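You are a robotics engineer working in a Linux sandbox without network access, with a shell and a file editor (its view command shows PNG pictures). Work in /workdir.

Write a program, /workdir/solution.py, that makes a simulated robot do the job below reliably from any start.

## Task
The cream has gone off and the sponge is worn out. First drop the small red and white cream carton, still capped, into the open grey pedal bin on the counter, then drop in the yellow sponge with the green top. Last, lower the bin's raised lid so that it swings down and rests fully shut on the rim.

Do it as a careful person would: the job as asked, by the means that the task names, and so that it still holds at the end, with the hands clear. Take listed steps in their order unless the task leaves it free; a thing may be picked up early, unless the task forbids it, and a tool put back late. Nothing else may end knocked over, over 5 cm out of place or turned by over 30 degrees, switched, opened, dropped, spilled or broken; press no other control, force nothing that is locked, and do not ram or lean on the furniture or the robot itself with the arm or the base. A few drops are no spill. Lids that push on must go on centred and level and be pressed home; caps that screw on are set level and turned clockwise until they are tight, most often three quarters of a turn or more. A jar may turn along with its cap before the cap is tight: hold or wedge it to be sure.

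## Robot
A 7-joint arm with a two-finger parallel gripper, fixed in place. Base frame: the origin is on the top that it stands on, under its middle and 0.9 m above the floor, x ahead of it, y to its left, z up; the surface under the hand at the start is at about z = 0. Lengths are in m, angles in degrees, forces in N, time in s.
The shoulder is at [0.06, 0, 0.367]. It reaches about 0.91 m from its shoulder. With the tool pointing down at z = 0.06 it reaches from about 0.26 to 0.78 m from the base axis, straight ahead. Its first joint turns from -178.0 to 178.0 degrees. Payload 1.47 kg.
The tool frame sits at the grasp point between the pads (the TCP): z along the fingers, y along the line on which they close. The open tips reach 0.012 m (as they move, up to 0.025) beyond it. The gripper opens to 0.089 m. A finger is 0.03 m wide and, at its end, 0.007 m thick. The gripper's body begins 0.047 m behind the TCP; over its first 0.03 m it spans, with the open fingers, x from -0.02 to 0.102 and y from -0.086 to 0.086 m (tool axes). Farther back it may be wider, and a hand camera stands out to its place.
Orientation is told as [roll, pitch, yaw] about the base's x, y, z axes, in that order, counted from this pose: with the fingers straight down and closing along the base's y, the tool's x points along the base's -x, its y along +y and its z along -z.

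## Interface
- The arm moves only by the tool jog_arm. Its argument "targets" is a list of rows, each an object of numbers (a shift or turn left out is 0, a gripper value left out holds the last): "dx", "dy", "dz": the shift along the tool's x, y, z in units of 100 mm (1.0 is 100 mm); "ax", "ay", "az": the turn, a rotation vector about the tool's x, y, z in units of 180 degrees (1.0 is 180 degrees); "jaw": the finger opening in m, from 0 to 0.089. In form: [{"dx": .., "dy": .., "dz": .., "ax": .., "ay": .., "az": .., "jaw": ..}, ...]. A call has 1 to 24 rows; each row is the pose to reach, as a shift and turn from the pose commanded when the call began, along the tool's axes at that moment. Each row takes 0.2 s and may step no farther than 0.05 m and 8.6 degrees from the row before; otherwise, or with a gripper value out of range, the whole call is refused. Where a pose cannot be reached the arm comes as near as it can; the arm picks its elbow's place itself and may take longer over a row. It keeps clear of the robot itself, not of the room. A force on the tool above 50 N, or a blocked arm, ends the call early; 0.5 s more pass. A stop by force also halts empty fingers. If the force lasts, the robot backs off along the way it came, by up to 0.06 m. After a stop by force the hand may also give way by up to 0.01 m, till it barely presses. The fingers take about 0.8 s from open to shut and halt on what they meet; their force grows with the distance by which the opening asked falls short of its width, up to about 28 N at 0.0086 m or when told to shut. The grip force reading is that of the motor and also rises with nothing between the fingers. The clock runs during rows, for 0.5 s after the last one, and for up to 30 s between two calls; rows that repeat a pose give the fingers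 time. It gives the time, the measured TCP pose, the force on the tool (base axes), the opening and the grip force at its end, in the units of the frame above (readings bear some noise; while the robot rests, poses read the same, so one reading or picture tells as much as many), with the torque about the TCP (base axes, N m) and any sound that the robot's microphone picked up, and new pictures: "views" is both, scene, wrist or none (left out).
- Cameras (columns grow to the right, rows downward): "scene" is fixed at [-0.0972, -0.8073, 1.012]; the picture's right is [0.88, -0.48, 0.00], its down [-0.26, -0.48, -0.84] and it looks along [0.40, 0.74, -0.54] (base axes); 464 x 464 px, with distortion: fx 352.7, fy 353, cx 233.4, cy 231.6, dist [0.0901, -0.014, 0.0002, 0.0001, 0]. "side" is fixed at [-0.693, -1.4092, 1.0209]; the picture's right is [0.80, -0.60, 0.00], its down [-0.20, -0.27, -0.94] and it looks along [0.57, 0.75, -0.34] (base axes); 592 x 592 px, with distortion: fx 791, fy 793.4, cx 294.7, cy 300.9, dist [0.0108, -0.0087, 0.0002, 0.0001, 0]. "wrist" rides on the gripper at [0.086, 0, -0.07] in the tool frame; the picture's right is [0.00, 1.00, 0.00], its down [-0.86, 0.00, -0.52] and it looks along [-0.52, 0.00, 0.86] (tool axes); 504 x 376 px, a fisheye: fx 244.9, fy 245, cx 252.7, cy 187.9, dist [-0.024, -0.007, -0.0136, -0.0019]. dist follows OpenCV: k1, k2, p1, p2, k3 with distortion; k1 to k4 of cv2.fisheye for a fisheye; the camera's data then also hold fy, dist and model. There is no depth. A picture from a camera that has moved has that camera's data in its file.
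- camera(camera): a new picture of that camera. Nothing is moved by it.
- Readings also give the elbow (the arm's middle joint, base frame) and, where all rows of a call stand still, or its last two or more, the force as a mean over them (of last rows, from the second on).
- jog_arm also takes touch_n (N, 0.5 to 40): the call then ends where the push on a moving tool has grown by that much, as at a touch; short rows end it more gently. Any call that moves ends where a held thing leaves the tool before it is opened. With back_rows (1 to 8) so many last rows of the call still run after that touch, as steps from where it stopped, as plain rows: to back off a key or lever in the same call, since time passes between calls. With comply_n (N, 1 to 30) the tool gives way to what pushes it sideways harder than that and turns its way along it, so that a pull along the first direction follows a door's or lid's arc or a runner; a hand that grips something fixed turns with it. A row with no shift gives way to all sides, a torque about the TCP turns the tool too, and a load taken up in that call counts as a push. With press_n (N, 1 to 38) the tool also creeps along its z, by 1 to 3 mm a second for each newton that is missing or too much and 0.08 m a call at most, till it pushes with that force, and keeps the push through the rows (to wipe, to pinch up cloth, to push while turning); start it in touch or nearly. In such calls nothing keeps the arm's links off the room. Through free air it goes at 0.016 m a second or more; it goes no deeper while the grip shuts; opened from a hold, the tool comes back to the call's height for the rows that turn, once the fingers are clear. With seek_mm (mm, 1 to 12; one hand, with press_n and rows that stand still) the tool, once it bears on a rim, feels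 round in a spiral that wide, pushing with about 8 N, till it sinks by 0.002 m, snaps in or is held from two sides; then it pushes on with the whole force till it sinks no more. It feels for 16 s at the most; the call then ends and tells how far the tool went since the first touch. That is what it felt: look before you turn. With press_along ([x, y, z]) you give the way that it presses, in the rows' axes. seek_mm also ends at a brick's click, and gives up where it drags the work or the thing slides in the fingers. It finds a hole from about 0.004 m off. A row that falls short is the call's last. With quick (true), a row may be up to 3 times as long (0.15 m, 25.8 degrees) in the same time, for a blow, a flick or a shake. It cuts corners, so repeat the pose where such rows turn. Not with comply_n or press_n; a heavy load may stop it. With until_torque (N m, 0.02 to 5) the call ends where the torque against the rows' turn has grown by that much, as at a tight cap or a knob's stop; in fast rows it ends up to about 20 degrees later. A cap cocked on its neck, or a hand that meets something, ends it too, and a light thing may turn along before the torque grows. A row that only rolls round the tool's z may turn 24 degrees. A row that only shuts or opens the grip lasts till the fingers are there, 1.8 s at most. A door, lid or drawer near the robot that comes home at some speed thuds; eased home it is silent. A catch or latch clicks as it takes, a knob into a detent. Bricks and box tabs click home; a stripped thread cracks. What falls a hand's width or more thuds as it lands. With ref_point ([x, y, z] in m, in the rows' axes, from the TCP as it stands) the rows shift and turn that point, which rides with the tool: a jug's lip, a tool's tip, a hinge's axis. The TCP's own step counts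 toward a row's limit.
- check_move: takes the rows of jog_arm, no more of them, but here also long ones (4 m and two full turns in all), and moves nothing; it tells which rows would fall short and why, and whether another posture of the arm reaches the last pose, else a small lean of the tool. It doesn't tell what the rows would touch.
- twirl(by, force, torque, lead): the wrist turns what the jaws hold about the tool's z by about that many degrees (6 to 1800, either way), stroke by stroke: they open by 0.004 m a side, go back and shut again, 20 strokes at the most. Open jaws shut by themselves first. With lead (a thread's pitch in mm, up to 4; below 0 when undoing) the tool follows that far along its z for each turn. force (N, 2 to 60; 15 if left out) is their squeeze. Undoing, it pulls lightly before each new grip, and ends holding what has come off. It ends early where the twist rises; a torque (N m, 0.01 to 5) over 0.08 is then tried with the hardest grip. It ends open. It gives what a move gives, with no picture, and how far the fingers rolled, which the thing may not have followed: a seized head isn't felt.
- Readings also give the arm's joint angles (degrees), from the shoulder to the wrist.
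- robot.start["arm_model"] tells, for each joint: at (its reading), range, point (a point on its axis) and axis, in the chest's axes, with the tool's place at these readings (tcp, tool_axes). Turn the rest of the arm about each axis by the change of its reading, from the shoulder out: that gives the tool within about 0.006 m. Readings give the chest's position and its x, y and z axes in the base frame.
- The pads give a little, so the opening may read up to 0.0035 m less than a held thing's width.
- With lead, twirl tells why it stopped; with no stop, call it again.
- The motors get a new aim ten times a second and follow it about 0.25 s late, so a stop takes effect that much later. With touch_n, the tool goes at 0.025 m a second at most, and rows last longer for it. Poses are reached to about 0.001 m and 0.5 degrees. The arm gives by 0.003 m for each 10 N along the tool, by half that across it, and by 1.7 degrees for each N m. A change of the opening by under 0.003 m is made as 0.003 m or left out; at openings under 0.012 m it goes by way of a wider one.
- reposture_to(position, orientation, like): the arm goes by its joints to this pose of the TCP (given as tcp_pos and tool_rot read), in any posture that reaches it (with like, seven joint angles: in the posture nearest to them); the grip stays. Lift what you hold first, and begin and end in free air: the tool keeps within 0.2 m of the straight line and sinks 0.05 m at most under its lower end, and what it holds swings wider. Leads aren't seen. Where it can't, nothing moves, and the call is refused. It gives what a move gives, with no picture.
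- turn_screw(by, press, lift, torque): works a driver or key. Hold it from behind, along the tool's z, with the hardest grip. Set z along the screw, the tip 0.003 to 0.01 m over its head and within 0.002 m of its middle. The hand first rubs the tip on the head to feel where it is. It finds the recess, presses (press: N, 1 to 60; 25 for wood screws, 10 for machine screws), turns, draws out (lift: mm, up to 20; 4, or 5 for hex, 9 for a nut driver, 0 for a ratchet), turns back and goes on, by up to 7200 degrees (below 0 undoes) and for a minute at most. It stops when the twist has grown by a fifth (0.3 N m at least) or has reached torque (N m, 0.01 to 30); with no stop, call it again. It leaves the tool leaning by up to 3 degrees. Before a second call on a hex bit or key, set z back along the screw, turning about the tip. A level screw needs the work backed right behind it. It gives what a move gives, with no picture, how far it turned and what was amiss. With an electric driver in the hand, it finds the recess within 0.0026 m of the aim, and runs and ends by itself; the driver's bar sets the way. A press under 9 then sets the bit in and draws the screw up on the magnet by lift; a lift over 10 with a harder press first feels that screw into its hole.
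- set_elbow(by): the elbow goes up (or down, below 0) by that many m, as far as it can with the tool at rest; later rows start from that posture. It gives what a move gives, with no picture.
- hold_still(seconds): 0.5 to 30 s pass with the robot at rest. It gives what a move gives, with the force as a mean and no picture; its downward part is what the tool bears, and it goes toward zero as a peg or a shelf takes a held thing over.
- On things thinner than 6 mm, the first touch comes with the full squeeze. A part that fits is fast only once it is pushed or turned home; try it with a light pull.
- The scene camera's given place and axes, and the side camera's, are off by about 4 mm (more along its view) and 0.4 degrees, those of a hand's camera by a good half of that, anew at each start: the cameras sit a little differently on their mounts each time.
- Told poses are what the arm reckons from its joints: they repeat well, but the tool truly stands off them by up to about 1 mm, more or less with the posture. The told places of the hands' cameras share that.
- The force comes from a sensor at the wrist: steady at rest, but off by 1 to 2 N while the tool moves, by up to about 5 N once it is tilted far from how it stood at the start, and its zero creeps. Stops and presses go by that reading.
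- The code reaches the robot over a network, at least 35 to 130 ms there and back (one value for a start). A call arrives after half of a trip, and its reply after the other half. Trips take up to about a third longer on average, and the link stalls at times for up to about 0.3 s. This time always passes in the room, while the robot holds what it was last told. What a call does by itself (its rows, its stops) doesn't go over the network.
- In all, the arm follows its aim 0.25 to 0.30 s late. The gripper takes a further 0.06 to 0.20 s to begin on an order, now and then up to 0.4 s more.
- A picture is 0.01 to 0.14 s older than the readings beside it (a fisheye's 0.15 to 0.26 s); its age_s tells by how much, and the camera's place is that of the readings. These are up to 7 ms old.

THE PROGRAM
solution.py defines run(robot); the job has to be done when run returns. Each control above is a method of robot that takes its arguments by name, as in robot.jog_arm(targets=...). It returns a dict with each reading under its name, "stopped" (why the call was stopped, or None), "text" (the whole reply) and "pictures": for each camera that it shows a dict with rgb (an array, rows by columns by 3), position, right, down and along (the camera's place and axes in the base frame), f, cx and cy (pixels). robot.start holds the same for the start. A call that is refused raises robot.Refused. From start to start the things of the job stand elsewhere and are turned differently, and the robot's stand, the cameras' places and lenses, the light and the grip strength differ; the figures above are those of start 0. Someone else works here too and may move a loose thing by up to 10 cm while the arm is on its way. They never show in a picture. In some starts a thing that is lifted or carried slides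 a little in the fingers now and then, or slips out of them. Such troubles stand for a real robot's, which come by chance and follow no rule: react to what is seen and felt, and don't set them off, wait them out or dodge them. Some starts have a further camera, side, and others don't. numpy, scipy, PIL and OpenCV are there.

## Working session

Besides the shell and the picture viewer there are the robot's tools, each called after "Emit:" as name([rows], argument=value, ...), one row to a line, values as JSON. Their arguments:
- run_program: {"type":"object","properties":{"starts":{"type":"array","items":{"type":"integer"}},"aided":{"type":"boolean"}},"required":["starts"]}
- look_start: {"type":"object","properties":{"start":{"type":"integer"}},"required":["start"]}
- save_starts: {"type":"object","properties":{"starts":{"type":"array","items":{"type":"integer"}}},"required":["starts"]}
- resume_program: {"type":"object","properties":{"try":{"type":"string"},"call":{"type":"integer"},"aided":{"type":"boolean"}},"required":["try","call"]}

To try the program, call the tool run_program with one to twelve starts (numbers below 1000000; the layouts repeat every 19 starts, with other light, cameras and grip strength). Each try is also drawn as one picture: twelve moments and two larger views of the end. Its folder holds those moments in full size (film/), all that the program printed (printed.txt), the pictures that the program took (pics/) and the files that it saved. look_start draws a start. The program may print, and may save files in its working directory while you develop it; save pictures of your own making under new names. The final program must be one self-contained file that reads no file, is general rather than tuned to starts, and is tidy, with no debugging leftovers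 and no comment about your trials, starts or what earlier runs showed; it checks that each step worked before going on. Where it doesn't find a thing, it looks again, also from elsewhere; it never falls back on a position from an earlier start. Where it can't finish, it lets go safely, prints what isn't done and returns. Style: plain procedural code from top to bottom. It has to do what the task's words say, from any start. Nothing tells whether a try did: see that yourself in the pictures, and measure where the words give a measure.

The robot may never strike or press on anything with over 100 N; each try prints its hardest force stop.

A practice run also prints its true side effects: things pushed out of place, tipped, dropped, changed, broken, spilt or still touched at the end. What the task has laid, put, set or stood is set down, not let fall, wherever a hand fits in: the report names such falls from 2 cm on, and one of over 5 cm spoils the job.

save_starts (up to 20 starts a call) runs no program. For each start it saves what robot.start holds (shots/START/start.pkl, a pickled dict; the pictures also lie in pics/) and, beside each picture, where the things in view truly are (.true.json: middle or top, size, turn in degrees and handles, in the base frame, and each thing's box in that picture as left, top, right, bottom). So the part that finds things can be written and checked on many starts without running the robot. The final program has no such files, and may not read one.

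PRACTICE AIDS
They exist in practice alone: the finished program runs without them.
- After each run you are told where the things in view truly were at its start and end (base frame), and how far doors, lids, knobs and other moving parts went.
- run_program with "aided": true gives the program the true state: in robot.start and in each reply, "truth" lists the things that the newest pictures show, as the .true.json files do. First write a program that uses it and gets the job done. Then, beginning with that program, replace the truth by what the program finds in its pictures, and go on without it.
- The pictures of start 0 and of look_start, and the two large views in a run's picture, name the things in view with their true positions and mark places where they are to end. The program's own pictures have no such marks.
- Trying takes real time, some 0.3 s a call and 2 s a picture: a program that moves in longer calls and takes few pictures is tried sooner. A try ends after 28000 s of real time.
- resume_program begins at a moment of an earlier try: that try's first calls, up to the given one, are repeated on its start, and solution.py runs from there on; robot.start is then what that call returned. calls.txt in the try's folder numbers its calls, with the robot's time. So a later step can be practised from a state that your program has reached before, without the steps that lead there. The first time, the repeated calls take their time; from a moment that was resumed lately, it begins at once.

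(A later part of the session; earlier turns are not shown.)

```bash
cd /workdir; cat src/e_plan.py; cat ed.py
```

```text
# ---------------------------------------------------------------- planning

def tool_axes(z, y):
    """Tool orientations with the fingers along z that close as nearly along y as they can."""
    z = unit(z)
    x = unit(np.cross(y, z))
    return np.stack([x, np.cross(z, x), z], -1)


def pointing(bearing, tilt, roll):
    """Tool orientations that lean by tilt from straight down toward the bearing, rolled about the fingers."""
    return turn(level(bearing - np.pi / 2) * tilt[:, None]) @ yawed(roll) @ TOOL_DOWN


def effort(a, b):
    """A measure of the way between postures."""
    return np.linalg.norm((a - b) * [1, 1, 0.8, 0.8, 0.5, 0.5, 0.3], axis=-1)


def strain(q):
    """How awkward postures are: near the ends of the joints' ranges, or with the arm twisted."""
    left = np.minimum(q - ARM["limits"][:, 0], ARM["limits"][:, 1] - q)
    return (np.maximum(0.25 - left, 0) * 3).sum(-1) + 0.4 * np.maximum(np.abs(q[..., [2, 4]]) - 1.2, 0).sum(-1)


def search(low, high, pose_of, judge, count=900):
    """The best few postures for a family of tool poses: (postures, costs, parameters), the safe ones only.

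    pose_of maps parameters between low and high to tool poses; judge maps postures and parameters to
    their clearances and costs. Random trials are followed by rounds of trials near the best ones.
    """
    low, high = np.array(low, float), np.array(high, float)
    params = RANDOM.uniform(low, high, (count, len(low)))
    pos = pose_of(params)[0]
    seeds = np.tile(np.radians([0.0, 0, 0, 95, 0, 80, 0]), (count, 1))
    seeds[:, 0] = np.arctan2(pos[:, 1], pos[:, 0] - ARM["points"][0, 0])
    seeds += RANDOM.normal(0, 0.7, (count, 1)) * [1, 0, -1, 0, 0, 0, 0]
    seeds[:, 6] = RANDOM.uniform(-2.5, 2.5, count)
    seeds[::3] = NOW["q"]
    seeds += RANDOM.normal(0, 0.35, seeds.shape)
    pool = np.empty((0, 9 + len(low)))
    for stage in range(7):
        q, reached = solve(*pose_of(params), seeds, 12 if stage else 22)
        if reached.any():
            q, params = q[reached], params[reached]
            spare, costs = judge(q, params)
            costs = costs + strain(q) + 40 * np.maximum(0.03 - spare, 0) + 150 * np.maximum(0.008 - spare, 0)
            pool = np.vstack([pool, np.c_[q, spare, costs, params]])
        if not len(pool):
            break
        totals, best = pool[:, 8] + 0.5 * effort(pool[:, :7], NOW["q"]), []
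        while len(best) < 14 and np.isfinite(totals.min()):
            best.append(totals.argmin())
            totals[effort(pool[:, :7], pool[best[-1], :7]) < 0.3] = np.inf
        pool = pool[best]
        parents = np.repeat(pool, 16, axis=0)
        params = parents[:, 9:] + RANDOM.normal(size=parents[:, 9:].shape) * np.minimum(high - low, 1.5) * 0.17 * 0.8 ** stage
        params = np.clip(params, low, high)
        seeds = parents[:, :7] + RANDOM.normal(0, 0.25, (len(parents), 7))
    pool = pool[pool[:, 7] > (-0.004 if (pool[:, 7] > -0.004).any() else -0.012)]
    return pool[:, :7], pool[:, 8], pool[:, 9:]


def along_line(q, poses, jaw, load=None, ignore=()):
    """The least clearance, the mean strain and the last posture as the tool goes from q through the poses."""
    spare, cost = np.ones(len(q)), 0
    for pos, rot in poses:
        q, reached = solve(pos, rot, q, 8)
        missed = np.linalg.norm(link_frames(q)[1][:, 7] - pos, axis=1)
        spare = np.minimum(spare, np.where(reached, clearance(q, jaw, load, ignore), -0.03 - missed))
        cost = cost + strain(q) / len(poses)
    return spare, cost, q


def carrying_safety(q, load):
    """Measures that are all above zero where a load that slipped would land on the bare counter or in the bin."""
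    axes, origins = link_frames(q)
    middle = origins[:, 7] + axes[:, 7] @ load[:, :3].mean(0)
    off_plate = box_distance(middle * [1, 1, 0], [*STAND_BOXES[0][:2], 0], STAND_BOXES[0][3:]) - 0.05
    inward = in_room(middle)[0]
    return np.c_[off_plate, inward - 0.08, 0.55 - inward, 0.1 * (-axes[:, 7, 2, 2] - 0.25)]


def safe_shares(a, b, spare, step=0.025):
    """How far, from 0 to 1, the arm stays safe along each straight way between postures."""
    counts = (np.abs(b - a) @ SWEEP / step).astype(int) + 2
    way = np.repeat(np.arange(len(a)), counts)
    done = np.concatenate([np.arange(count) for count in counts])
    unsafe = spare(a[way] + ((done + 1) / counts[way])[:, None] * (b - a)[way]) < 0
    shares = np.ones(len(a))
    np.minimum.at(shares, way[unsafe], (done / counts[way])[unsafe])
    return shares


def clear_ways(a, b, spare):
    clear = np.ones(len(a), bool)
    for step in (0.3, 0.1, 0.025):
        if clear.any():
            clear[clear] = safe_shares(a[clear], b[clear], spare, step) == 1
    return clear


def grow_trees(goals, spare, rounds):
    """Grow trees of safe moves from the present posture and from the goals; the chain where they meet, or None."""
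    nodes = np.vstack([NOW["q"], goals])
    parents, from_goal = np.full(len(nodes), -1), np.arange(len(nodes)) > 0
    fresh = np.arange(1, len(nodes))
    for turn_number in range(rounds):
        gaps = np.where(from_goal[fresh, None] != from_goal, effort(nodes[fresh, None], nodes), np.inf)
        best = np.argsort(gaps.min(1))[:10]
        pairs = np.c_[fresh, gaps.argmin(1)][best]
        for pair in pairs[clear_ways(nodes[pairs[:, 0]], nodes[pairs[:, 1]], spare)]:
            chain = sorted(pair, key=lambda node: from_goal[node])
            for _ in nodes:
                chain = [node for node in (parents[chain[0]], *chain, parents[chain[-1]]) if node >= 0]
            return nodes[chain]
        side = np.flatnonzero(from_goal == (turn_number % 2 == 0))
        aims = nodes[0] + RANDOM.uniform(0, 1, (24, 1)) * (RANDOM.choice(goals, 24) - nodes[0])
        aims += RANDOM.normal(0, 0.6, aims.shape)
        aims[:8] = nodes[RANDOM.choice(side, 8)]
        axes, origins = link_frames(aims[:8])
        aims[:8] = solve(origins[:, 7] + RANDOM.normal(0.17 * UP, 0.08, (8, 3)), axes[:, 7], aims[:8], 4)[0]
        near = side[effort(aims[:, None], nodes[side]).argmin(1)]
        steps = np.clip(aims, *ARM["limits"].T) - nodes[near]
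        steps *= np.minimum(0.6 / (np.abs(steps) @ SWEEP + 1e-6), 1)[:, None]
        shares = safe_shares(nodes[near], nodes[near] + steps, spare)
        grown = shares > 0.2
        if grown.any():
            fresh = len(nodes) + np.arange(grown.sum())
            nodes = np.vstack([nodes, (nodes[near] + 0.9 * shares[:, None] * steps)[grown]])
            parents, from_goal = np.r_[parents, near[grown]], np.r_[from_goal, from_goal[near[grown]]]
    return None


def shorten(chain, goals, costs, spare):
    """The cheapest way to a goal by the chain's postures and others between and near them, and that goal's index."""
    between = (chain[1:] + chain[:-1]) / 2
    inner = np.vstack([chain[1:-1], between, 0.6 * chain[1:-1] + 0.2 * (chain[2:] + chain[:-2])])
    nodes = np.vstack([goals, chain[:1], inner])
    first, second = np.triu_indices(len(nodes), 1)
    first, second = first[second >= len(goals)], second[second >= len(goals)]
    clear = clear_ways(nodes[first], nodes[second], spare)
    graph = np.zeros((len(nodes), len(nodes)))
    known = effort(chain[:, None], nodes).argmin(1)
    first, second = np.r_[first[clear], known[:-1]], np.r_[second[clear], known[1:]]
    graph[first, second] = effort(nodes[first], nodes[second]) + 0.4
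    lengths, before = dijkstra(graph, directed=False, indices=len(goals), return_predecessors=True)
    way = [(lengths[:len(goals)] + costs).argmin()]
    for _ in nodes:
        way = [node for node in (before[way[0]], *way) if node >= 0]
    return nodes[way], way[-1]


def find_way(goals, costs, jaw, load=None):
    """A safe chain of postures from the present one to one of the goals, and that goal's index."""
    totals = costs + 0.5 * effort(goals, NOW["q"])
    for extra, careful, worse, rounds in ((0.025, True, 0.8, 16), (0.012, True, 2, 30), (0.004, False, 4, 60),
                                          (0.0, False, np.inf, 120)):
        def room(q):
            free = margins(q, jaw, load) - extra
            return np.c_[free, carrying_safety(q, load)] if careful and load is not None else free

        def spare(q):
            """Near its ends a way may be as tight as they are."""
            allowed = lacking - 0.06 * (np.abs(q[:, None] - ends) @ SWEEP)[..., None]
            return (room(q) + np.maximum(allowed, 0).max(1)).min(1)

        chosen = np.flatnonzero(totals <= totals.min() + worse)[:8]
        ends = np.vstack([NOW["q"], goals[chosen]])
        lacking = 0.003 - room(ends)
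        chain = grow_trees(goals[chosen], spare, rounds)
        if chain is not None:
            for _ in range(2):
                chain, index = shorten(chain, goals[chosen], costs[chosen], spare)
            return chain, chosen[index]
    return None, None


def view_goals(target, distances, heights, dislike):
    """Postures from which the hand's camera looks at the target; dislike gives the cost of a camera place."""
    def eye_of(p):
        return target + p[:, 2:3] * (np.cos(p[:, 1:2]) * level(p[:, 0]) + np.sin(p[:, 1:2]) * UP)

    def pose_of(p):
        rot = pointing(p[:, 0] + np.pi, np.pi / 2 - p[:, 1], p[:, 3]) @ turn([0, np.radians(25), 0])
        return eye_of(p) - rot @ ARM["eye"], rot

    return search([-7, np.radians(heights[0]), distances[0], -7], [7, np.radians(heights[1]), distances[1], 7], pose_of,
                  lambda q, p: (clearance(q, OPEN, NOW["load"]) - 0.02, dislike(eye_of(p)) + 0.5 * effort(q, NOW["q"])))


def grasp_pose(name, p):
    """Tool poses that take the thing.

    p is the side it is taken by, the lean along and across the jaws, a twist, and a shift along and across them.
    """
    middle, axes = WORLD[name]
    sides = np.array([s * axes[:, i] for s in (1, -1) for i in range(3) if abs(axes[2, i]) < 0.5 and SIZE[name][i] < 0.07])
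    across = sides[(p[:, 0] * len(sides)).astype(int) % len(sides)]
    square = tool_axes(-UP + 0 * across, across)
    rot = yawed(p[:, 3]) @ square @ turn(p[:, 1:2] * [0, 1, 0]) @ turn(p[:, 2:3] * [1, 0, 0])
    top = middle[2] + np.abs(axes[2]) @ SIZE[name] / 2
    lowest = 0.003 + np.abs(rot[:, 2]) @ [0.015, 0.025, 0.025]
    shift = np.einsum("nij,nj->ni", square[..., :2], p[:, 4:])
    return middle * [1, 1, 0] + shift + np.maximum(top - 0.023, lowest)[:, None] * UP, rot


def hover(name):
    """How far short of the grasp the hand stops to look: over a lying carton, far enough to clear an upright one."""
    return HOVER + (0.05 if name == "carton" and WORLD[name][1][2, 2] < 0.5 else 0)


def grasp_goals(name):
    """Postures above the thing from which the hand can go straight down onto it and lift it."""
    def pose_of(p):
        pos, rot = grasp_pose(name, p)
        return pos - hover(name) * rot[:, :, 2], rot

    def judge(q, p):
        pos, rot = grasp_pose(name, p)
        poses = [(pos + shift, rot) for shift in (-hover(name) / 2 * rot[:, :, 2], 0, LIFT * UP)]
        spare, cost, _ = along_line(q, poses, OPEN, None, [name, "counter"])
        return np.minimum(spare, clearance(q, OPEN)), cost + np.abs(p[:, 1:]) @ [3.0, 20.0, 10.0, 40.0, 60.0]

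    loose = [1.0, 0.2, 0.35, 0.018, 0.009] if name == "sponge" else [0.9, 0.08, 0.15, 0.01, 0.007]
    return search([0, *-np.array(loose)], [1, *loose], pose_of, judge)


def drop_pose(load, p):
    """Tool poses with the load over the bin: p is the tool's bearing, tilt and roll and the load's offset."""
    rot = pointing(p[:, 0], p[:, 1], p[:, 2])
    lowest = (rot[:, 2] @ load[:, :3].T - load[:, 3]).min(1)
    pos = np.c_[WORLD["bin"][:2] + p[:, 3:5] - (rot @ load[:, :3].mean(0))[:, :2], BIN_HEIGHT + 0.03 - lowest]
    return pos, rot


def drop_goals(load, jaw):
    """Postures that hold the load over the bin's mouth and can lower it by the last parameter."""
    def judge(q, p):
        pos, rot = drop_pose(load, p)
        poses = [(pos - share * p[:, 5:] * UP, rot) for share in (0.5, 1)]
        spare, cost, low = along_line(q, poses, jaw, load + [0, 0, 0, 0.012])
        spare = np.minimum.reduce([spare, clearance(q, jaw, load), clearance(q, OPEN), clearance(low, OPEN)])
        slope = np.maximum(np.abs(rot[:, 2, 1]) - 0.3, 0)       # the load must not stay lying on the lower finger
        return spare, cost + 5 * slope + 1.5 * p[:, 1] + 20 * np.hypot(p[:, 3], p[:, 4]) - 12 * p[:, 5]

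    return search([-7, 0, -7, -0.025, -0.025, 0.04], [7, 1.25, 7, 0.025, 0.025, 0.17], lambda p: drop_pose(load, p), judge)


def hand_to_lid(q, jaw, angle):
    """The room between the lid at this angle and the arm, its fingers left out."""
    middles, radii, link = robot_balls(q, jaw)
    return (lid_distance(middles[:, link < 8], [*WORLD["bin"][:3], angle]) - radii[link < 8]).min(1) - 0.006


def tab_poses(p, angles):
    """Tool poses that pinch the lid's tab by its side edges with the lid at these angles.

    p is the way round that the tool faces, and its lean about the hinge with the lid shut and with it open.
    The tab widens toward the lid, so it is held, and turns, where it first passes the edge of the pads.
    """
    poses = []
    for angle in angles:
        hinge, axes = lid_frame([*WORLD["bin"][:3], angle])
        lean = p[:, 1] + (p[:, 2] - p[:, 1]) * angle / LID_OPEN
        rot = turn(-lean[:, None] * axes[:, 1]) @ tool_axes(np.tile(-UP, (len(p), 1)), np.sign(p[:, :1]) * axes[:, 1])
        if not poses:
            inward = -axes[:, 0] @ rot
            pivot = 0.003 * UP + inward / (np.abs(inward) / [0.015, 1, 0.008]).max(1, keepdims=True)
        poses.append((hinge + axes @ [TAB_END - 0.017, 0, 0.002] - np.einsum("nij,nj->ni", rot, pivot), rot))
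    return poses


def tab_goals(angles):
    """Postures from which the hand can pinch the tab and take the lid through these angles."""
    def pose_of(p):
        pos, rot = tab_poses(p, angles[:1])[0]
        return pos - 0.06 * rot[:, :, 2], rot

    def judge(q, p):
        spare, cost = clearance(q, OPEN), 0
        for angle, pose in zip(angles, tab_poses(p, angles)):
            room, more, q = along_line(q, [pose], OPEN, None, ["lid"])
            spare, cost = np.minimum.reduce([spare, room + 0.008, hand_to_lid(q, OPEN, angle)]), cost + more / len(angles)
        away = along_line(q, [(pose[0] - 0.06 * pose[1][:, :, 2], pose[1])], OPEN, None, ["lid"])[0]
        return np.minimum(spare, away), cost + 1.2 * (p[:, 1] + LID_OPEN - p[:, 2])

    return search([-1, -1.6, -1.6], [1, 0.3, 1.2], pose_of, judge, 1500)


def push_poses(p, swings):
    """Tool poses as the shut fingers' tips, set behind the lid's edge, swing it down by these angles.

    p is the place round the lid's edge, the fingers' lean out of the lid's plane and within it, their roll,
    how far the tips reach in from the edge and stand off behind it, and how far the tool turns along.
    """
    hinge, axes = lid_frame(WORLD["bin"])
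    outward = level(p[:, 0]) @ axes.T
    inward = -level(p[:, 0] + p[:, 2]) @ axes.T
    fingers = np.cos(p[:, 1:2]) * inward + np.sin(p[:, 1:2]) * axes[:, 2]
    rot = tool_axes(fingers, axes[:, 2]) @ yawed(p[:, 3])
    edge = np.where(np.abs(p[:, 0]) < 0.15, TAB_END - BIN_RADIUS, BIN_RADIUS)
    tip = BIN_RADIUS * axes[:, 0] + (edge - p[:, 4])[:, None] * outward + p[:, 5:6] * axes[:, 2]
    poses = []
    for by in swings:
        now = turn((by * p[:, 6])[:, None] * axes[:, 1]) @ rot
        poses.append((hinge + tip @ turn(by * axes[:, 1]).T - TIP_REACH * now[:, :, 2], now))
    return poses


def push_goals():
    """Postures from which the shut fingers can slip behind the lid's edge and swing the lid over."""
    swings = np.radians([0, 15, 30, 42])

    def pose_of(p):
        pos, rot = push_poses(p, [0])[0]
        return pos - 0.07 * rot[:, :, 2], rot

    def judge(q, p):
        spare, cost, raised = clearance(q, 0), 0, WORLD["bin"][3]
        for by, (pos, rot) in zip(swings, push_poses(p, swings)):
            poses = [(pos - short * rot[:, :, 2], rot) for short in ([0] if by else [0.035, 0.012, 0])]
            room, more, q = along_line(q, poses, 0, None, ["lid"] if by else [])
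            spare, cost = np.minimum(spare, room), cost + more / len(swings)
            for angle in np.linspace(0, raised - by + 0.2, 10) if by else []:
                spare = np.minimum(spare, hand_to_lid(q, 0, angle))
        wedge = np.maximum(p[:, 1], 0) ** 2 * 3
        return spare, cost + wedge + 0.5 * np.abs(p[:, 0]) + 15 * p[:, 5] - 30 * p[:, 4]

    return search([-1.7, -1.2, -1.0, -3.2, 0.015, 0.025, 0], [1.7, 0.9, 1.0, 3.2, 0.035, 0.07, 1], pose_of, judge, 2500)


def sub(p,a,b,n=1):
    p='/workdir/src/'+p; s=open(p).read(); assert a in s,(p,a); open(p,'w').write(s.replace(a,b) if n==0 else s.replace(a,b,n))
def between(p,a,b,new):
    p='/workdir/src/'+p; s=open(p).read(); i=s.index(a); j=s.index(b,i) if b else len(s); open(p,'w').write(s[:i]+new+s[j:])
```

```bash
cd /workdir; grep -n -B6 -A10 REFUSED runs/017_start69/log.txt | cut -c1-260 | head -60; echo; grep -n -A12 'FORCED SET' runs/017_start215/log.txt | cut -c1-220; grep -l REFUSED runs/0*/log.txt
```

```text
14-6 cam wrist pic 4 94.0
15-   # carton ['4.91 0.92 [ 0.344 -0.323  0.059] yaw 2 up [0. 0. 1.]', '4.71 0.89 [ 0.343 -0.321  0.059] yaw 83 up [0. 0. 1.]'] 0.35 err [-1. -0. -8.] yaw 90.0
16-7 jog t33/109 [ 0.347 -0.323  0.164] F [0 0 0] gap 0.0889/0 rows 2 drift 2 cl 0.053 
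17-8 jog t36/114 [ 0.343 -0.323  0.093] F [0 0 0] gap 0.0889/0 rows 4 drift 2 cl 0.048 
18-9 jog t38/117 [ 0.343 -0.323  0.094] F [1 0 0] gap 0.0550/28 rows 3 drift 0 cl 0.049 
19-10 jog t40/121 [ 0.342 -0.323  0.164] F [ 0  0 -2] gap 0.0550/28 rows 5 drift 6 cl 0.058 
20:11 reposture_to REFUSED it found no way there; nothing moved [  6.  17. -72. 101.  -9.  37. -17.]
21:12 reposture_to REFUSED it found no way there; nothing moved [ 17.   9. -83. 102.  -2.  50. -17.]
22:13 reposture_to REFUSED it found no way there; nothing moved [ 26.   2. -84. 103. -29.  49. -32.]
23:14 reposture_to REFUSED it found no way there; nothing moved [ 18.   8. -86.  99.  -7.  56. -18.]
24-FORCED SET DOWN
25-15 rep t51/160 [ 0.343 -0.322  0.164] F [ 0  0 -2] gap 0.0550/28 dev 0 cl 0.058 
26-16 jog t55/167 [ 0.342 -0.322  0.094] F [ 0  0 -2] gap 0.0550/28 rows 4 drift 7 cl 0.050 stopped in row 4: the force on the tool changed by as much as was aske
27-17 jog t56/170 [ 0.342 -0.322  0.094] F [0 0 0] gap 0.0889/0 rows 3 drift 0 cl 0.050 
28-18 jog t58/172 [ 0.345 -0.322  0.154] F [0 0 0] gap 0.0889/0 rows 4 drift 5 cl 0.056 
29-19 cam wrist pic 5 94.0
30-20 cam scene pic 6 94.0
31-21 cam side pic 7 94.0
32-   # carton ['7.33 0.81 [ 0.341 -0.324  0.059] yaw 4 up [0. 0. 1.]', '7.10 0.79 [ 0.34  -0.323  0.059] yaw 85 up [0. 0. 1.]'] 0.55 err [-3. -2. -8.] yaw 91.0
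33-22 rep t68/198 [ 0.343 -0.324  0.194] F [0 0 0] gap 0.0889/0 dev 9 cl 0.061 

22:FORCED SET DOWN
23-13 rep t49/151 [ 0.234 -0.34   0.509] F [ 0  0 -2] gap 0.0536/28 dev 1 cl 0.057 
24-14 rep t50/155 [ 0.267 -0.244  0.378] F [ 0  0 -2] gap 0.0536/28 dev 6 cl 0.037 
25-15 rep t52/161 [ 0.244 -0.21   0.164] F [ 0  0 -2] gap 0.0536/28 dev 5 cl 0.051 
26-16 jog t54/167 [ 0.244 -0.21   0.138] F [ 0  0 -2] gap 0.0536/27 rows 4 drift 1 cl 0.055 stopped in row 2: the force on the tool changed by as much as was aske
27-17 jog t56/170 [ 0.244 -0.21   0.138] F [0 0 0] gap 0.0888/0 rows 3 drift 0 cl 0.055 
28-18 jog t58/172 [ 0.245 -0.212  0.198] F [0 0 0] gap 0.0888/0 rows 4 drift 6 cl 0.036 
29-19 cam wrist pic 5 94.0
30-20 cam scene pic 6 94.0
31-21 cam side pic 7 94.0
32-   # carton ['5.23 0.70 [ 0.242 -0.206  0.059] yaw 30 up [0. 0. 1.]', '4.78 0.64 [ 0.243 -0.207  0.059] yaw 23 up [0. 0. 1.]'] 0.55 err [-1.  5. -8.] yaw -148.0
33-22 rep t67/198 [ 0.244 -0.209  0.194] F [0 0 0] gap 0.0888/0 dev 5 cl 0.051 
34-23 cam wrist pic 8 94.0
runs/011_start25/log.txt
runs/017_start69/log.txt
runs/017_start75/log.txt
```

```bash
cd /workdir; for f in runs/011_start25 runs/017_start75; do echo $f; grep -n -B3 -A5 REFUSED $f/log.txt | cut -c1-200; done; sed -n 33,60p runs/017_start69/log.txt | cut -c1-200; sed -n 1,22p runs/017_start215/log.txt | cut -c1-200; ls runs/017_start69; head -c 3000 runs/017_start69/calls.txt
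```

```text
runs/011_start25
19-10 jog t36/111 [ 0.057 -0.586  0.037] F [2 0 9] gap 0.0381/10 rows 3 drift 0 cl 0.017 
20-11 jog t39/119 [ 0.054 -0.583  0.095] F [0 0 0] gap 0.0376/6 rows 5 drift 3 cl 0.013 
21-12 rep t43/141 [-0.049 -0.574  0.519] F [0 0 0] gap 0.0376/5 dev 3 cl 0.062 
22:13 reposture_to REFUSED it found no way there; nothing moved [-136.   36.   83.   35.  -19.   76.  -89.]
23-14 rep t46/154 [ 0.095 -0.563  0.89 ] F [0 0 0] gap 0.0376/5 dev 8 cl 0.116 
24-15 rep t49/167 [ 0.251 -0.498  0.422] F [0 0 0] gap 0.0372/6 dev 8 cl 0.054 
25-16 cam wrist pic 4 94.0
26-17 cam scene pic 5 94.0
27-   # bin [ 0.249 -0.501  3.12   1.641] [0.75 0.41] err [-1. -1.] -1.2
runs/017_start75
39-27 rep t75/205 [ 0.285 -0.453  0.295] F [ 0  0 -2] gap 0.0543/28 dev 1 cl 0.043 
40-28 rep t77/210 [ 0.328 -0.447  0.651] F [ 0  0 -2] gap 0.0543/27 dev 2 cl 0.063 
41-29 rep t78/213 [ 0.172 -0.534  0.745] F [ 0  0 -2] gap 0.0543/28 dev 2 cl 0.078 
42:30 reposture_to REFUSED it found no way there; nothing moved [-53.  34. -52.  58.  27.  82.  20.]
43-31 rep t81/219 [ 0.131 -0.652  0.495] F [ 0  0 -3] gap 0.0543/28 dev 4 cl 0.059 
44-32 cam wrist pic 9 94.0
45-33 cam scene pic 10 94.0
46-   # bin [ 0.138 -0.666  6.248  1.641] [0.71 0.59] err [  5. -10.] 2.0
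47-34 jog t90/243 [ 0.13  -0.652  0.353] F [ 0  0 -3] gap 0.0543/27 rows 8 drift 0 cl 0.034 
22 rep t68/198 [ 0.343 -0.324  0.194] F [0 0 0] gap 0.0889/0 dev 9 cl 0.061 
23 cam wrist pic 8 94.0
   # carton ['4.86 0.92 [ 0.345 -0.322  0.059] yaw 2 up [0. 0. 1.]', '4.25 0.81 [ 0.342 -0.322  0.059] yaw 71 up [0. 0. 1.]'] 0.35 err [ 1.  0. -8.] yaw 91.0
24 jog t70/206 [ 0.347 -0.322  0.163] F [0 0 0] gap 0.0889/0 rows 2 drift 2 cl 0.057 
25 jog t73/210 [ 0.346 -0.322  0.095] F [0 0 0] gap 0.0889/0 rows 4 drift 1 cl 0.054 
26 jog t75/214 [ 0.346 -0.322  0.095] F [-1  1  3] gap 0.0550/28 rows 3 drift 0 cl 0.054 
27 jog t77/218 [ 0.346 -0.321  0.164] F [ 0  0 -2] gap 0.0550/28 rows 5 drift 4 cl 0.058 
28 rep t80/227 [ 0.406 -0.509  0.363] F [ 0  1 -2] gap 0.0542/27 dev 7 cl 0.050 
29 rep t82/231 [ 0.359 -0.613  0.505] F [ 0  1 -2] gap 0.0542/28 dev 6 cl 0.066 
30 rep t84/234 [ 0.226 -0.689  0.476] F [ 0  1 -2] gap 0.0542/27 dev 9 cl 0.037 
31 cam wrist pic 9 94.0
32 cam scene pic 10 94.0
   # bin [ 0.224 -0.716  2.653  1.641] [0.75 0.65] err [-0.  1.] 1.0
33 jog t87/247 [ 0.227 -0.689  0.434] F [ 0  1 -2] gap 0.0542/27 rows 3 drift 1 cl 0.035 
34 jog t89/250 [ 0.228 -0.689  0.435] F [0 1 0] gap 0.0889/0 rows 3 drift 0 cl 0.033  heard: thud
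35 jog t90/252 [ 0.226 -0.688  0.475] F [0 0 0] gap 0.0889/0 rows 2 drift 1 cl 0.034 
36 cam wrist pic 11 94.0
37 jog t92/256 [ 0.226 -0.689  0.475] F [0 0 0] gap 0.0000/23 rows 3 drift 0 cl 0.036 
38 jog t95/258 [ 0.226 -0.689  0.475] F [0 1 0] gap 0.0889/0 rows 3 drift 0 cl 0.034 
39 rep t100/271 [ 0.354 -0.539  0.405] F [0 1 0] gap 0.0889/0 dev 2 cl 0.066 
40 rep t103/274 [ 0.16  -0.467  0.166] F [0 0 0] gap 0.0889/0 dev 6 cl 0.051 
41 rep t106/277 [ 0.029 -0.405  0.129] F [0 0 0] gap 0.0889/0 dev 6 cl 0.064 
42 cam wrist pic 12 94.0
   # sponge ['5.14 1.00 [ 0.029 -0.406  0.016] yaw 84 up [0. 0. 1.]', '5.14 1.00 [ 0.03  -0.406  0.016] yaw 84 up [0. 0. 1.]'] 0.35 err [-2.  0.  0.] yaw 
43 jog t108/281 [ 0.03  -0.403  0.097] F [0 0 0] gap 0.0889/0 rows 2 drift 0 cl 0.066 
44 jog t111/285 [ 0.03  -0.407  0.03 ] F [0 0 0] gap 0.0889/0 rows 4 drift 2 cl 0.062 
45 jog t114/293 [ 0.03  -0.408  0.032] F [0 1 6] gap 0.0386/11 rows 3 drift 0 cl 0.064 
46 jog t115/299 [ 0.03  -0.406  0.096] F [0 0 0] gap 0.0378/10 rows 5 drift 2 cl 0.066 
   # bin [ 0.25  -0.502  3.101  1.641] 0.56 err [ 0. -2.] -2.4
   # room [-0.091 -0.741 -0.012]  
   # carton ['3.45 0.74 [ 0.25  -0.212  0.059] yaw 37 up [0. 0. 1.]', '3.45 0.75 [ 0.251 -0.212  0.059] yaw 32 up [0. 0. 1.]'] 0.2 err [ 3.  1. -8.] yaw -148.0
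   # sponge ['3.15 0.82 [ 0.069 -0.585  0.016] yaw 96 up [0. 0. 1.]', '2.82 0.74 [ 0.069 -0.591  0.016] yaw 90 up [0. 0. 1.]'] 0.2 err [2. 1. 0.] yaw 
1 rep t13/59 [ 0.305 -0.222  0.579] F [ 0 -1  0] gap 0.0888/0 dev 12 cl 0.051 
2 cam wrist pic 3 94.0
   # bin [ 0.248 -0.505  3.142  1.641] [0.67 0.82] err [-2. -5.] 0.0
   # room [-0.136 -0.75   0.   ]  
   # carton ['4.92 0.76 [ 0.249 -0.215  0.059] yaw 39 up [0. 0. 1.]', '4.80 0.76 [ 0.248 -0.215  0.059] yaw 18 up [0. 0. 1.]'] 0.2 err [ 2. -2. -8.] yaw -148.0
   # sponge ['3.97 0.80 [ 0.067 -0.586  0.016] yaw 95 up [0. 0. 1.]', '3.71 0.76 [ 0.066 -0.59   0.016] yaw 90 up [0. 0. 1.]'] 0.2 err [-0.  0.  0.] yaw 
3 rep t27/102 [ 0.303 -0.25   0.36 ] F [ 0 -1  0] gap 0.0888/0 dev 2 cl 0.102 
4 rep t29/105 [ 0.252 -0.219  0.194] F [0 0 0] gap 0.0888/0 dev 5 cl 0.045 
5 cam wrist pic 4 94.0
   # carton ['3.78 0.74 [ 0.244 -0.208  0.059] yaw 31 up [0. 0. 1.]', '3.55 0.70 [ 0.241 -0.207  0.059] yaw 43 up [0. 0. 1.]'] 0.35 err [-3.  5. -8.] yaw -148.0
6 jog t31/111 [ 0.246 -0.211  0.164] F [0 0 0] gap 0.0888/0 rows 2 drift 1 cl 0.052 
7 jog t35/115 [ 0.246 -0.209  0.093] F [0 0 0] gap 0.0888/0 rows 4 drift 2 cl 0.055 
8 jog t36/118 [ 0.246 -0.21   0.094] F [0 0 0] gap 0.0545/28 rows 3 drift 0 cl 0.055 
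9 jog t39/122 [ 0.244 -0.21   0.165] F [ 0  0 -2] gap 0.0536/27 rows 5 drift 16 cl 0.052 
10 rep t43/135 [ 0.39  -0.311  0.37 ] F [ 0  0 -2] gap 0.0536/27 dev 3 cl 0.070 
11 rep t45/139 [ 0.396 -0.524  0.604] F [-1 -1 -3] gap 0.0536/28 dev 12 cl 0.111 
12 rep t47/146 [ 0.254 -0.504  0.497] F [ 0  0 -2] gap 0.0536/28 dev 1 cl 0.053 
FORCED SET DOWN
calls.txt
film
film.png
log.txt
pics
printed.txt
solution.py
views.pkl
1 13.1 s reposture_to
2 14.8 s reposture_to
3 14.9 s camera
4 29.0 s reposture_to
5 30.5 s reposture_to
6 30.7 s camera
7 32.6 s jog_arm
8 36.1 s jog_arm
9 38.0 s jog_arm
10 39.6 s jog_arm
11 50.9 s reposture_to
12 54.8 s jog_arm
13 56.5 s jog_arm
14 58.1 s jog_arm
15 58.2 s camera
16 58.4 s camera
17 58.6 s camera
18 67.5 s reposture_to
19 67.6 s camera
20 69.6 s jog_arm
21 73.0 s jog_arm
22 74.9 s jog_arm
23 76.6 s jog_arm
24 80.3 s reposture_to
25 82.1 s reposture_to
26 83.5 s reposture_to
27 83.7 s camera
28 83.8 s camera
29 87.3 s jog_arm
30 89.0 s jog_arm
31 90.0 s jog_arm
32 90.4 s camera
33 92.5 s jog_arm
34 94.6 s jog_arm
35 100.2 s reposture_to
36 103.3 s reposture_to
37 105.5 s reposture_to
38 105.6 s camera
39 107.7 s jog_arm
40 111.1 s jog_arm
41 113.7 s jog_arm
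42 115.4 s jog_arm
43 121.1 s reposture_to
44 123.8 s reposture_to
45 125.2 s reposture_to
46 127.0 s jog_arm
47 128.9 s jog_arm
48 130.6 s jog_arm
49 132.9 s jog_arm
50 133.0 s camera
51 133.2 s camera
52 133.4 s camera
53 144.7 s reposture_to
54 146.1 s reposture_to
55 146.2 s camera
56 150.8 s reposture_to
57 151.0 s camera
58 157.1 s reposture_to
59 158.4 s reposture_to
60 158.6 s camera
61 161.0 s reposture_to
62 162.4 s reposture_to
63 162.5 s camera
64 167.4 s reposture_to
65 167.5 s camera
66 173.3 s reposture_to
67 173.5 s camera
68 175.5 s camera
69 178.2 s reposture_to
70 180.6 s reposture_to
71 180.8 s camera
72 194.4 s jog_arm
73 202.0 s reposture_to
74 203.8 s reposture_to
75 205.6 s reposture_to
76 205.7 s camera
77 205.9 s camera
78 210.6 s jog_arm
79 214.9 s jog_arm
80 217.2 s jog_arm
81 218.5 s jog_arm
82 218.6 s camera
83 225.1 s reposture_to
84 225.2 s camera
```

```bash
cd /workdir; cp -r src src_017; awk 'length>120{print FILENAME": "FNR": "length": "$0}' src/[a-g]_*.py; python3 -m pyflakes --version 2>&1; python3 -m pycodestyle --version 2>&1; python3 --version
```

```text
src/d_things.py: 12: 122:         wood = np.percentile(sample(rgb, pixels[seen]), 60, axis=0) if seen.sum() > 20 else np.percentile(rgb, 35, (0, 1))
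src/e_plan.py: 57: 126:         params = parents[:, 9:] + RANDOM.normal(size=parents[:, 9:].shape) * np.minimum(high - low, 1.5) * 0.17 * 0.8 ** stage
src/e_plan.py: 198: 123:     sides = np.array([s * axes[:, i] for s in (1, -1) for i in range(3) if abs(axes[2, i]) < 0.5 and SIZE[name][i] < 0.07])
src/e_plan.py: 247: 123:     return search([-7, 0, -7, -0.025, -0.025, 0.04], [7, 1.25, 7, 0.025, 0.025, 0.17], lambda p: drop_pose(load, p), judge)
src/e_plan.py: 284: 122:             spare, cost = np.minimum.reduce([spare, room + 0.008, hand_to_lid(q, OPEN, angle)]), cost + more / len(angles)
src/f_move.py: 12: 122:     return [make_view(robot.camera(camera=name)["pictures"][name], NOW["q"], NOW["gap"], NOW["load"]) for name in cameras]
src/f_move.py: 21: 123:         points += [(last_pos + k / rows * (pos - last_pos), turn(k / rows * twist) @ last_rot) for k in range(1, rows + 1)]
src/f_move.py: 26: 123:             row = np.r_[10 * (pos - NOW["pos"]) @ NOW["rot"], Rotation.from_matrix(NOW["rot"].T @ rot).as_rotvec() / np.pi]
src/f_move.py: 70: 126:                                     orientation=Rotation.from_matrix(rot @ TOOL_DOWN).as_euler("xyz", degrees=True).tolist()))
src/g_job.py: 46: 121:     """Note where the thing is if the pictures show it; its axes are kept as like the former ones as its shape allows."""
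src/g_job.py: 70: 130:             robot, 0.55 * level(bearing) + 0.25 * UP, (0.55, 0.7), (50, 75), lambda eye: 10 * np.linalg.norm(eye - perch, axis=1))
src/g_job.py: 126: 125:     spare = along_line(NOW["q"], [(place, rot) for place in (close, pos, pos + LIFT * UP)], OPEN, None, [name, "counter"])[0]
src/g_job.py: 209: 134:     pose = climb(lambda p: bin_match(views, p, 1.5, 40)[0] - ((p - pose)[:, :2] ** 2).sum(1) / 0.01 ** 2, pose, [.003, .003, 0, 0])[0]
src/g_job.py: 268: 129:     NOW.update({"load": None, "jaw": OPEN, "fixed cameras": [camera for camera in robot.start["pictures"] if camera != "wrist"]})
python3.13: No module named pyflakes
python3.13: No module named pycodestyle
Python 3.13.15
```

```bash
cd /workdir; for f in runs/010_*/log.txt; do echo "$f: $(grep -c 'heard' $f) | $(grep -o 'heard: .*' $f | tr '\n' ';')"; done; grep -n -B3 -A4 heard runs/010_start40/log.txt | cut -c1-170; ls runs/010_start40/pics
```

```text
runs/010_start22/log.txt: 2 | heard: thud;heard: thud;
runs/010_start38/log.txt: 3 | heard: thud;heard: thud;heard: thud;
runs/010_start39/log.txt: 2 | heard: thud;heard: thud;
runs/010_start40/log.txt: 3 | heard: thud;heard: thud;heard: thud;
runs/010_start41/log.txt: 3 | heard: thud;heard: thud;heard: thud;
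runs/010_start43/log.txt: 3 | heard: thud, thud;heard: thud;heard: thud;
runs/010_start44/log.txt: 2 | heard: thud;heard: thud;
runs/010_start45/log.txt: 3 | heard: thud;heard: thud;heard: thud;
runs/010_start46/log.txt: 2 | heard: thud;heard: thud;
runs/010_start47/log.txt: 3 | heard: thud;heard: thud;heard: thud;
runs/010_start48/log.txt: 3 | heard: thud;heard: thud, thud;heard: thud;
runs/010_start49/log.txt: 3 | heard: thud;heard: thud;heard: thud;
39-28 cam scene pic 10 94.0
40-   # bin [0.478 0.213 3.121 1.641] [0.73 0.5 ] err [ 0. -6.] -0.2
41-29 jog t73/206 [0.487 0.207 0.375] F [ 0  0 -2] gap 0.0545/27 rows 6 drift 2 cl 0.029 
42:30 jog t75/209 [0.487 0.207 0.375] F [0 0 0] gap 0.0888/0 rows 3 drift 0 cl 0.029  heard: thud
43-31 jog t77/212 [0.489 0.208 0.492] F [0 0 0] gap 0.0888/0 rows 4 drift 2 cl 0.066 
44-32 cam wrist pic 11 94.0
45-33 jog t80/216 [0.489 0.208 0.492] F [0 0 0] gap 0.0000/20 rows 3 drift 0 cl 0.066 
46-34 jog t82/219 [0.489 0.208 0.492] F [0 0 0] gap 0.0888/0 rows 3 drift 0 cl 0.066 
--
58-45 cam scene pic 14 94.0
59-   # bin [0.475 0.22  3.11  1.641] [0.67 0.55] err [-3.  1.] -0.8
60-46 jog t108/330 [0.478 0.213 0.346] F [0 0 0] gap 0.0059/15 rows 4 drift 1 cl 0.028 
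61:47 jog t110/336 [0.478 0.213 0.345] F [0 0 0] gap 0.0884/0 rows 3 drift 0 cl 0.028  heard: thud
62-48 jog t112/338 [0.478 0.213 0.415] F [0 0 0] gap 0.0884/0 rows 3 drift 1 cl 0.054 
63-49 cam wrist pic 15 94.0
64-50 jog t114/343 [0.478 0.214 0.415] F [0 0 0] gap 0.0000/23 rows 3 drift 0 cl 0.054 
65-51 cam scene pic 16 94.0
--
74-58 cam scene pic 19 94.0
75-   # bin [0.479 0.215 3.113 1.641] [0.57 0.51] err [ 1. -4.] -0.6
76-59 jog t139/432 [0.274 0.223 0.608] F [0 0 0] gap 0.0000/23 rows 4 drift 2 cl 0.028 
77:60 jog t144/445 [0.454 0.213 0.601] F [0 0 0] gap 0.0000/22 rows 24 drift 4 cl 0.063  heard: thud
78-61 jog t147/451 [0.274 0.222 0.609] F [0 0 0] gap 0.0000/22 rows 10 drift 2 cl 0.029 
79-62 jog t148/453 [0.269 0.207 0.677] F [0 0 0] gap 0.0000/23 rows 3 drift 1 cl 0.035 
80-63 cam scene pic 20 -0.0
81-64 rep t152/462 [0.447 0.051 0.639] F [0 0 0] gap 0.0000/22 dev 8 cl 0.089 
000_scene.json
000_scene.png
000_side.json
000_side.png
000_wrist.json
000_wrist.png
003_wrist.json
003_wrist.png
011_wrist.json
011_wrist.png
019_wrist.json
019_wrist.png
020_scene.json
020_scene.png
021_side.json
021_side.png
024_wrist.json
024_wrist.png
036_wrist.json
036_wrist.png
037_scene.json
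037_scene.png
042_wrist.json
042_wrist.png
049_wrist.json
049_wrist.png
058_wrist.json
058_wrist.png
059_scene.json
059_scene.png
064_wrist.json
064_wrist.png
066_scene.json
066_scene.png
068_wrist.json
068_wrist.png
073_wrist.json
073_wrist.png
074_scene.json
074_scene.png
080_scene.json
080_scene.png
082_wrist.json
082_wrist.png
```

```bash
cd /workdir; for s in 22 39 44 46; do echo == $s; grep -n -E 'heard|gap 0.0000/2.*rows 3 drift 0' runs/010_start$s/log.txt | cut -c1-150; done; for s in 43 48; do grep -n -B2 -A2 'thud, thud' runs/010_start$s/log.txt | cut -c1-150; done; for f in runs/011_*/log.txt runs/013_*/log.txt; do echo "$f: $(grep -o 'heard: .*' $f | tr '\n' ';')"; done
```

```text
== 22
26:16 jog t44/128 [ 0.185 -0.574  0.455] F [0 0 0] gap 0.0888/0 rows 3 drift 0 cl 0.026  heard: thud
63:48 jog t114/384 [ 0.13  -0.392  0.599] F [0 0 0] gap 0.0000/19 rows 7 drift 2 cl 0.031  heard: thud
== 39
27:17 jog t50/147 [ 0.265 -0.516  0.328] F [0 0 0] gap 0.0887/0 rows 3 drift 0 cl 0.034  heard: thud
30:20 jog t54/153 [ 0.265 -0.517  0.498] F [0 0 0] gap 0.0000/23 rows 3 drift 0 cl 0.072 
54:42 jog t98/329 [ 0.271 -0.522  0.414] F [0 0 0] gap 0.0000/22 rows 3 drift 0 cl 0.039 
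60:46 jog t113/400 [ 0.428 -0.37   0.6  ] F [0 1 0] gap 0.0000/23 rows 3 drift 0 cl 0.097 
67:52 jog t127/429 [ 0.239 -0.513  0.597] F [0 0 0] gap 0.0000/23 rows 24 drift 5 cl 0.051  heard: thud
69:54 jog t131/436 [ 0.046 -0.479  0.666] F [ 0  0 -1] gap 0.0000/22 rows 3 drift 0 cl 0.056 
== 44
25:15 jog t47/141 [ 0.262 -0.503  0.326] F [0 0 0] gap 0.0888/0 rows 3 drift 0 cl 0.031  heard: thud
28:18 jog t51/147 [ 0.262 -0.502  0.496] F [0 0 0] gap 0.0000/20 rows 3 drift 0 cl 0.049 
52:40 jog t96/313 [ 0.255 -0.49   0.423] F [0 0 0] gap 0.0000/22 rows 3 drift 0 cl 0.055 
58:44 jog t111/364 [ 0.356 -0.384  0.642] F [-1  0 -2] gap 0.0000/22 rows 3 drift 0 cl 0.107 
66:51 jog t127/396 [ 0.041 -0.498  0.606] F [ 0 -1 -1] gap 0.0000/22 rows 10 drift 3 cl 0.032  heard: thud
== 46
40:28 jog t72/230 [ 0.535 -0.187  0.328] F [0 0 0] gap 0.0887/0 rows 3 drift 0 cl 0.032  heard: thud
43:31 jog t76/237 [ 0.536 -0.187  0.498] F [0 0 0] gap 0.0000/23 rows 3 drift 0 cl 0.044 
65:51 jog t116/375 [ 0.53  -0.179  0.414] F [0 0 0] gap 0.0000/21 rows 3 drift 0 cl 0.059 
71:55 jog t131/433 [ 0.404 -0.297  0.643] F [0 0 0] gap 0.0000/22 rows 3 drift 0 cl 0.084 
78:61 jog t144/465 [ 0.538 -0.162  0.591] F [0 0 0] gap 0.0000/22 rows 24 drift 3 cl 0.062  heard: thud
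80:63 jog t148/474 [ 0.647 -0.01   0.654] F [0 0 0] gap 0.0000/22 rows 3 drift 0 cl 0.041 
27-   # bin [0.345 0.665 5.523 1.641] [0.51 0.42] err [10. -3.] 0.4
28-17 jog t48/165 [0.335 0.651 0.35 ] F [ 0  0 -2] gap 0.0545/28 rows 8 drift 4 cl 0.029 
29:18 jog t50/169 [0.335 0.65  0.35 ] F [0 0 0] gap 0.0887/0 rows 3 drift 0 cl 0.029  heard: thud, thud
30-19 jog t51/171 [0.335 0.651 0.489] F [0 0 0] gap 0.0887/0 rows 5 drift 3 cl 0.049 
31-20 cam wrist pic 9 94.0
42-   # bin [ 0.218 -0.61   6.137  1.641] [0.7 0.6] err [ 0. -0.] 1.6
43-31 jog t75/245 [ 0.214 -0.616  0.316] F [0 1 0] gap 0.0224/23 rows 6 drift 2 cl 0.042 
44:32 jog t77/253 [ 0.214 -0.616  0.315] F [1 1 0] gap 0.0888/0 rows 3 drift 0 cl 0.028  heard: thud, thud
45-33 jog t79/255 [ 0.215 -0.616  0.419] F [0 0 0] gap 0.0888/0 rows 4 drift 2 cl 0.051 
46-34 cam wrist pic 11 94.0
runs/011_start22/log.txt: heard: thud;
runs/011_start25/log.txt: heard: thud;
runs/011_start40/log.txt: heard: thud;
runs/011_start41/log.txt: heard: thud;
runs/011_start44/log.txt: heard: thud, thud;
runs/011_start47/log.txt: heard: thud;
runs/013_start59/log.txt: heard: thud;heard: thud;heard: thud;
runs/013_start60/log.txt: heard: thud;heard: thud;heard: thud;
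runs/013_start61/log.txt: heard: thud;heard: thud;heard: thud;
runs/013_start62/log.txt: heard: thud;heard: thud;heard: thud;
runs/013_start63/log.txt: heard: thud;heard: thud;heard: thud;
runs/013_start64/log.txt: heard: thud;heard: thud;heard: thud;
runs/013_start65/log.txt: heard: thud;heard: thud;heard: thud;
runs/013_start67/log.txt: heard: thud;heard: thud;heard: thud;
```

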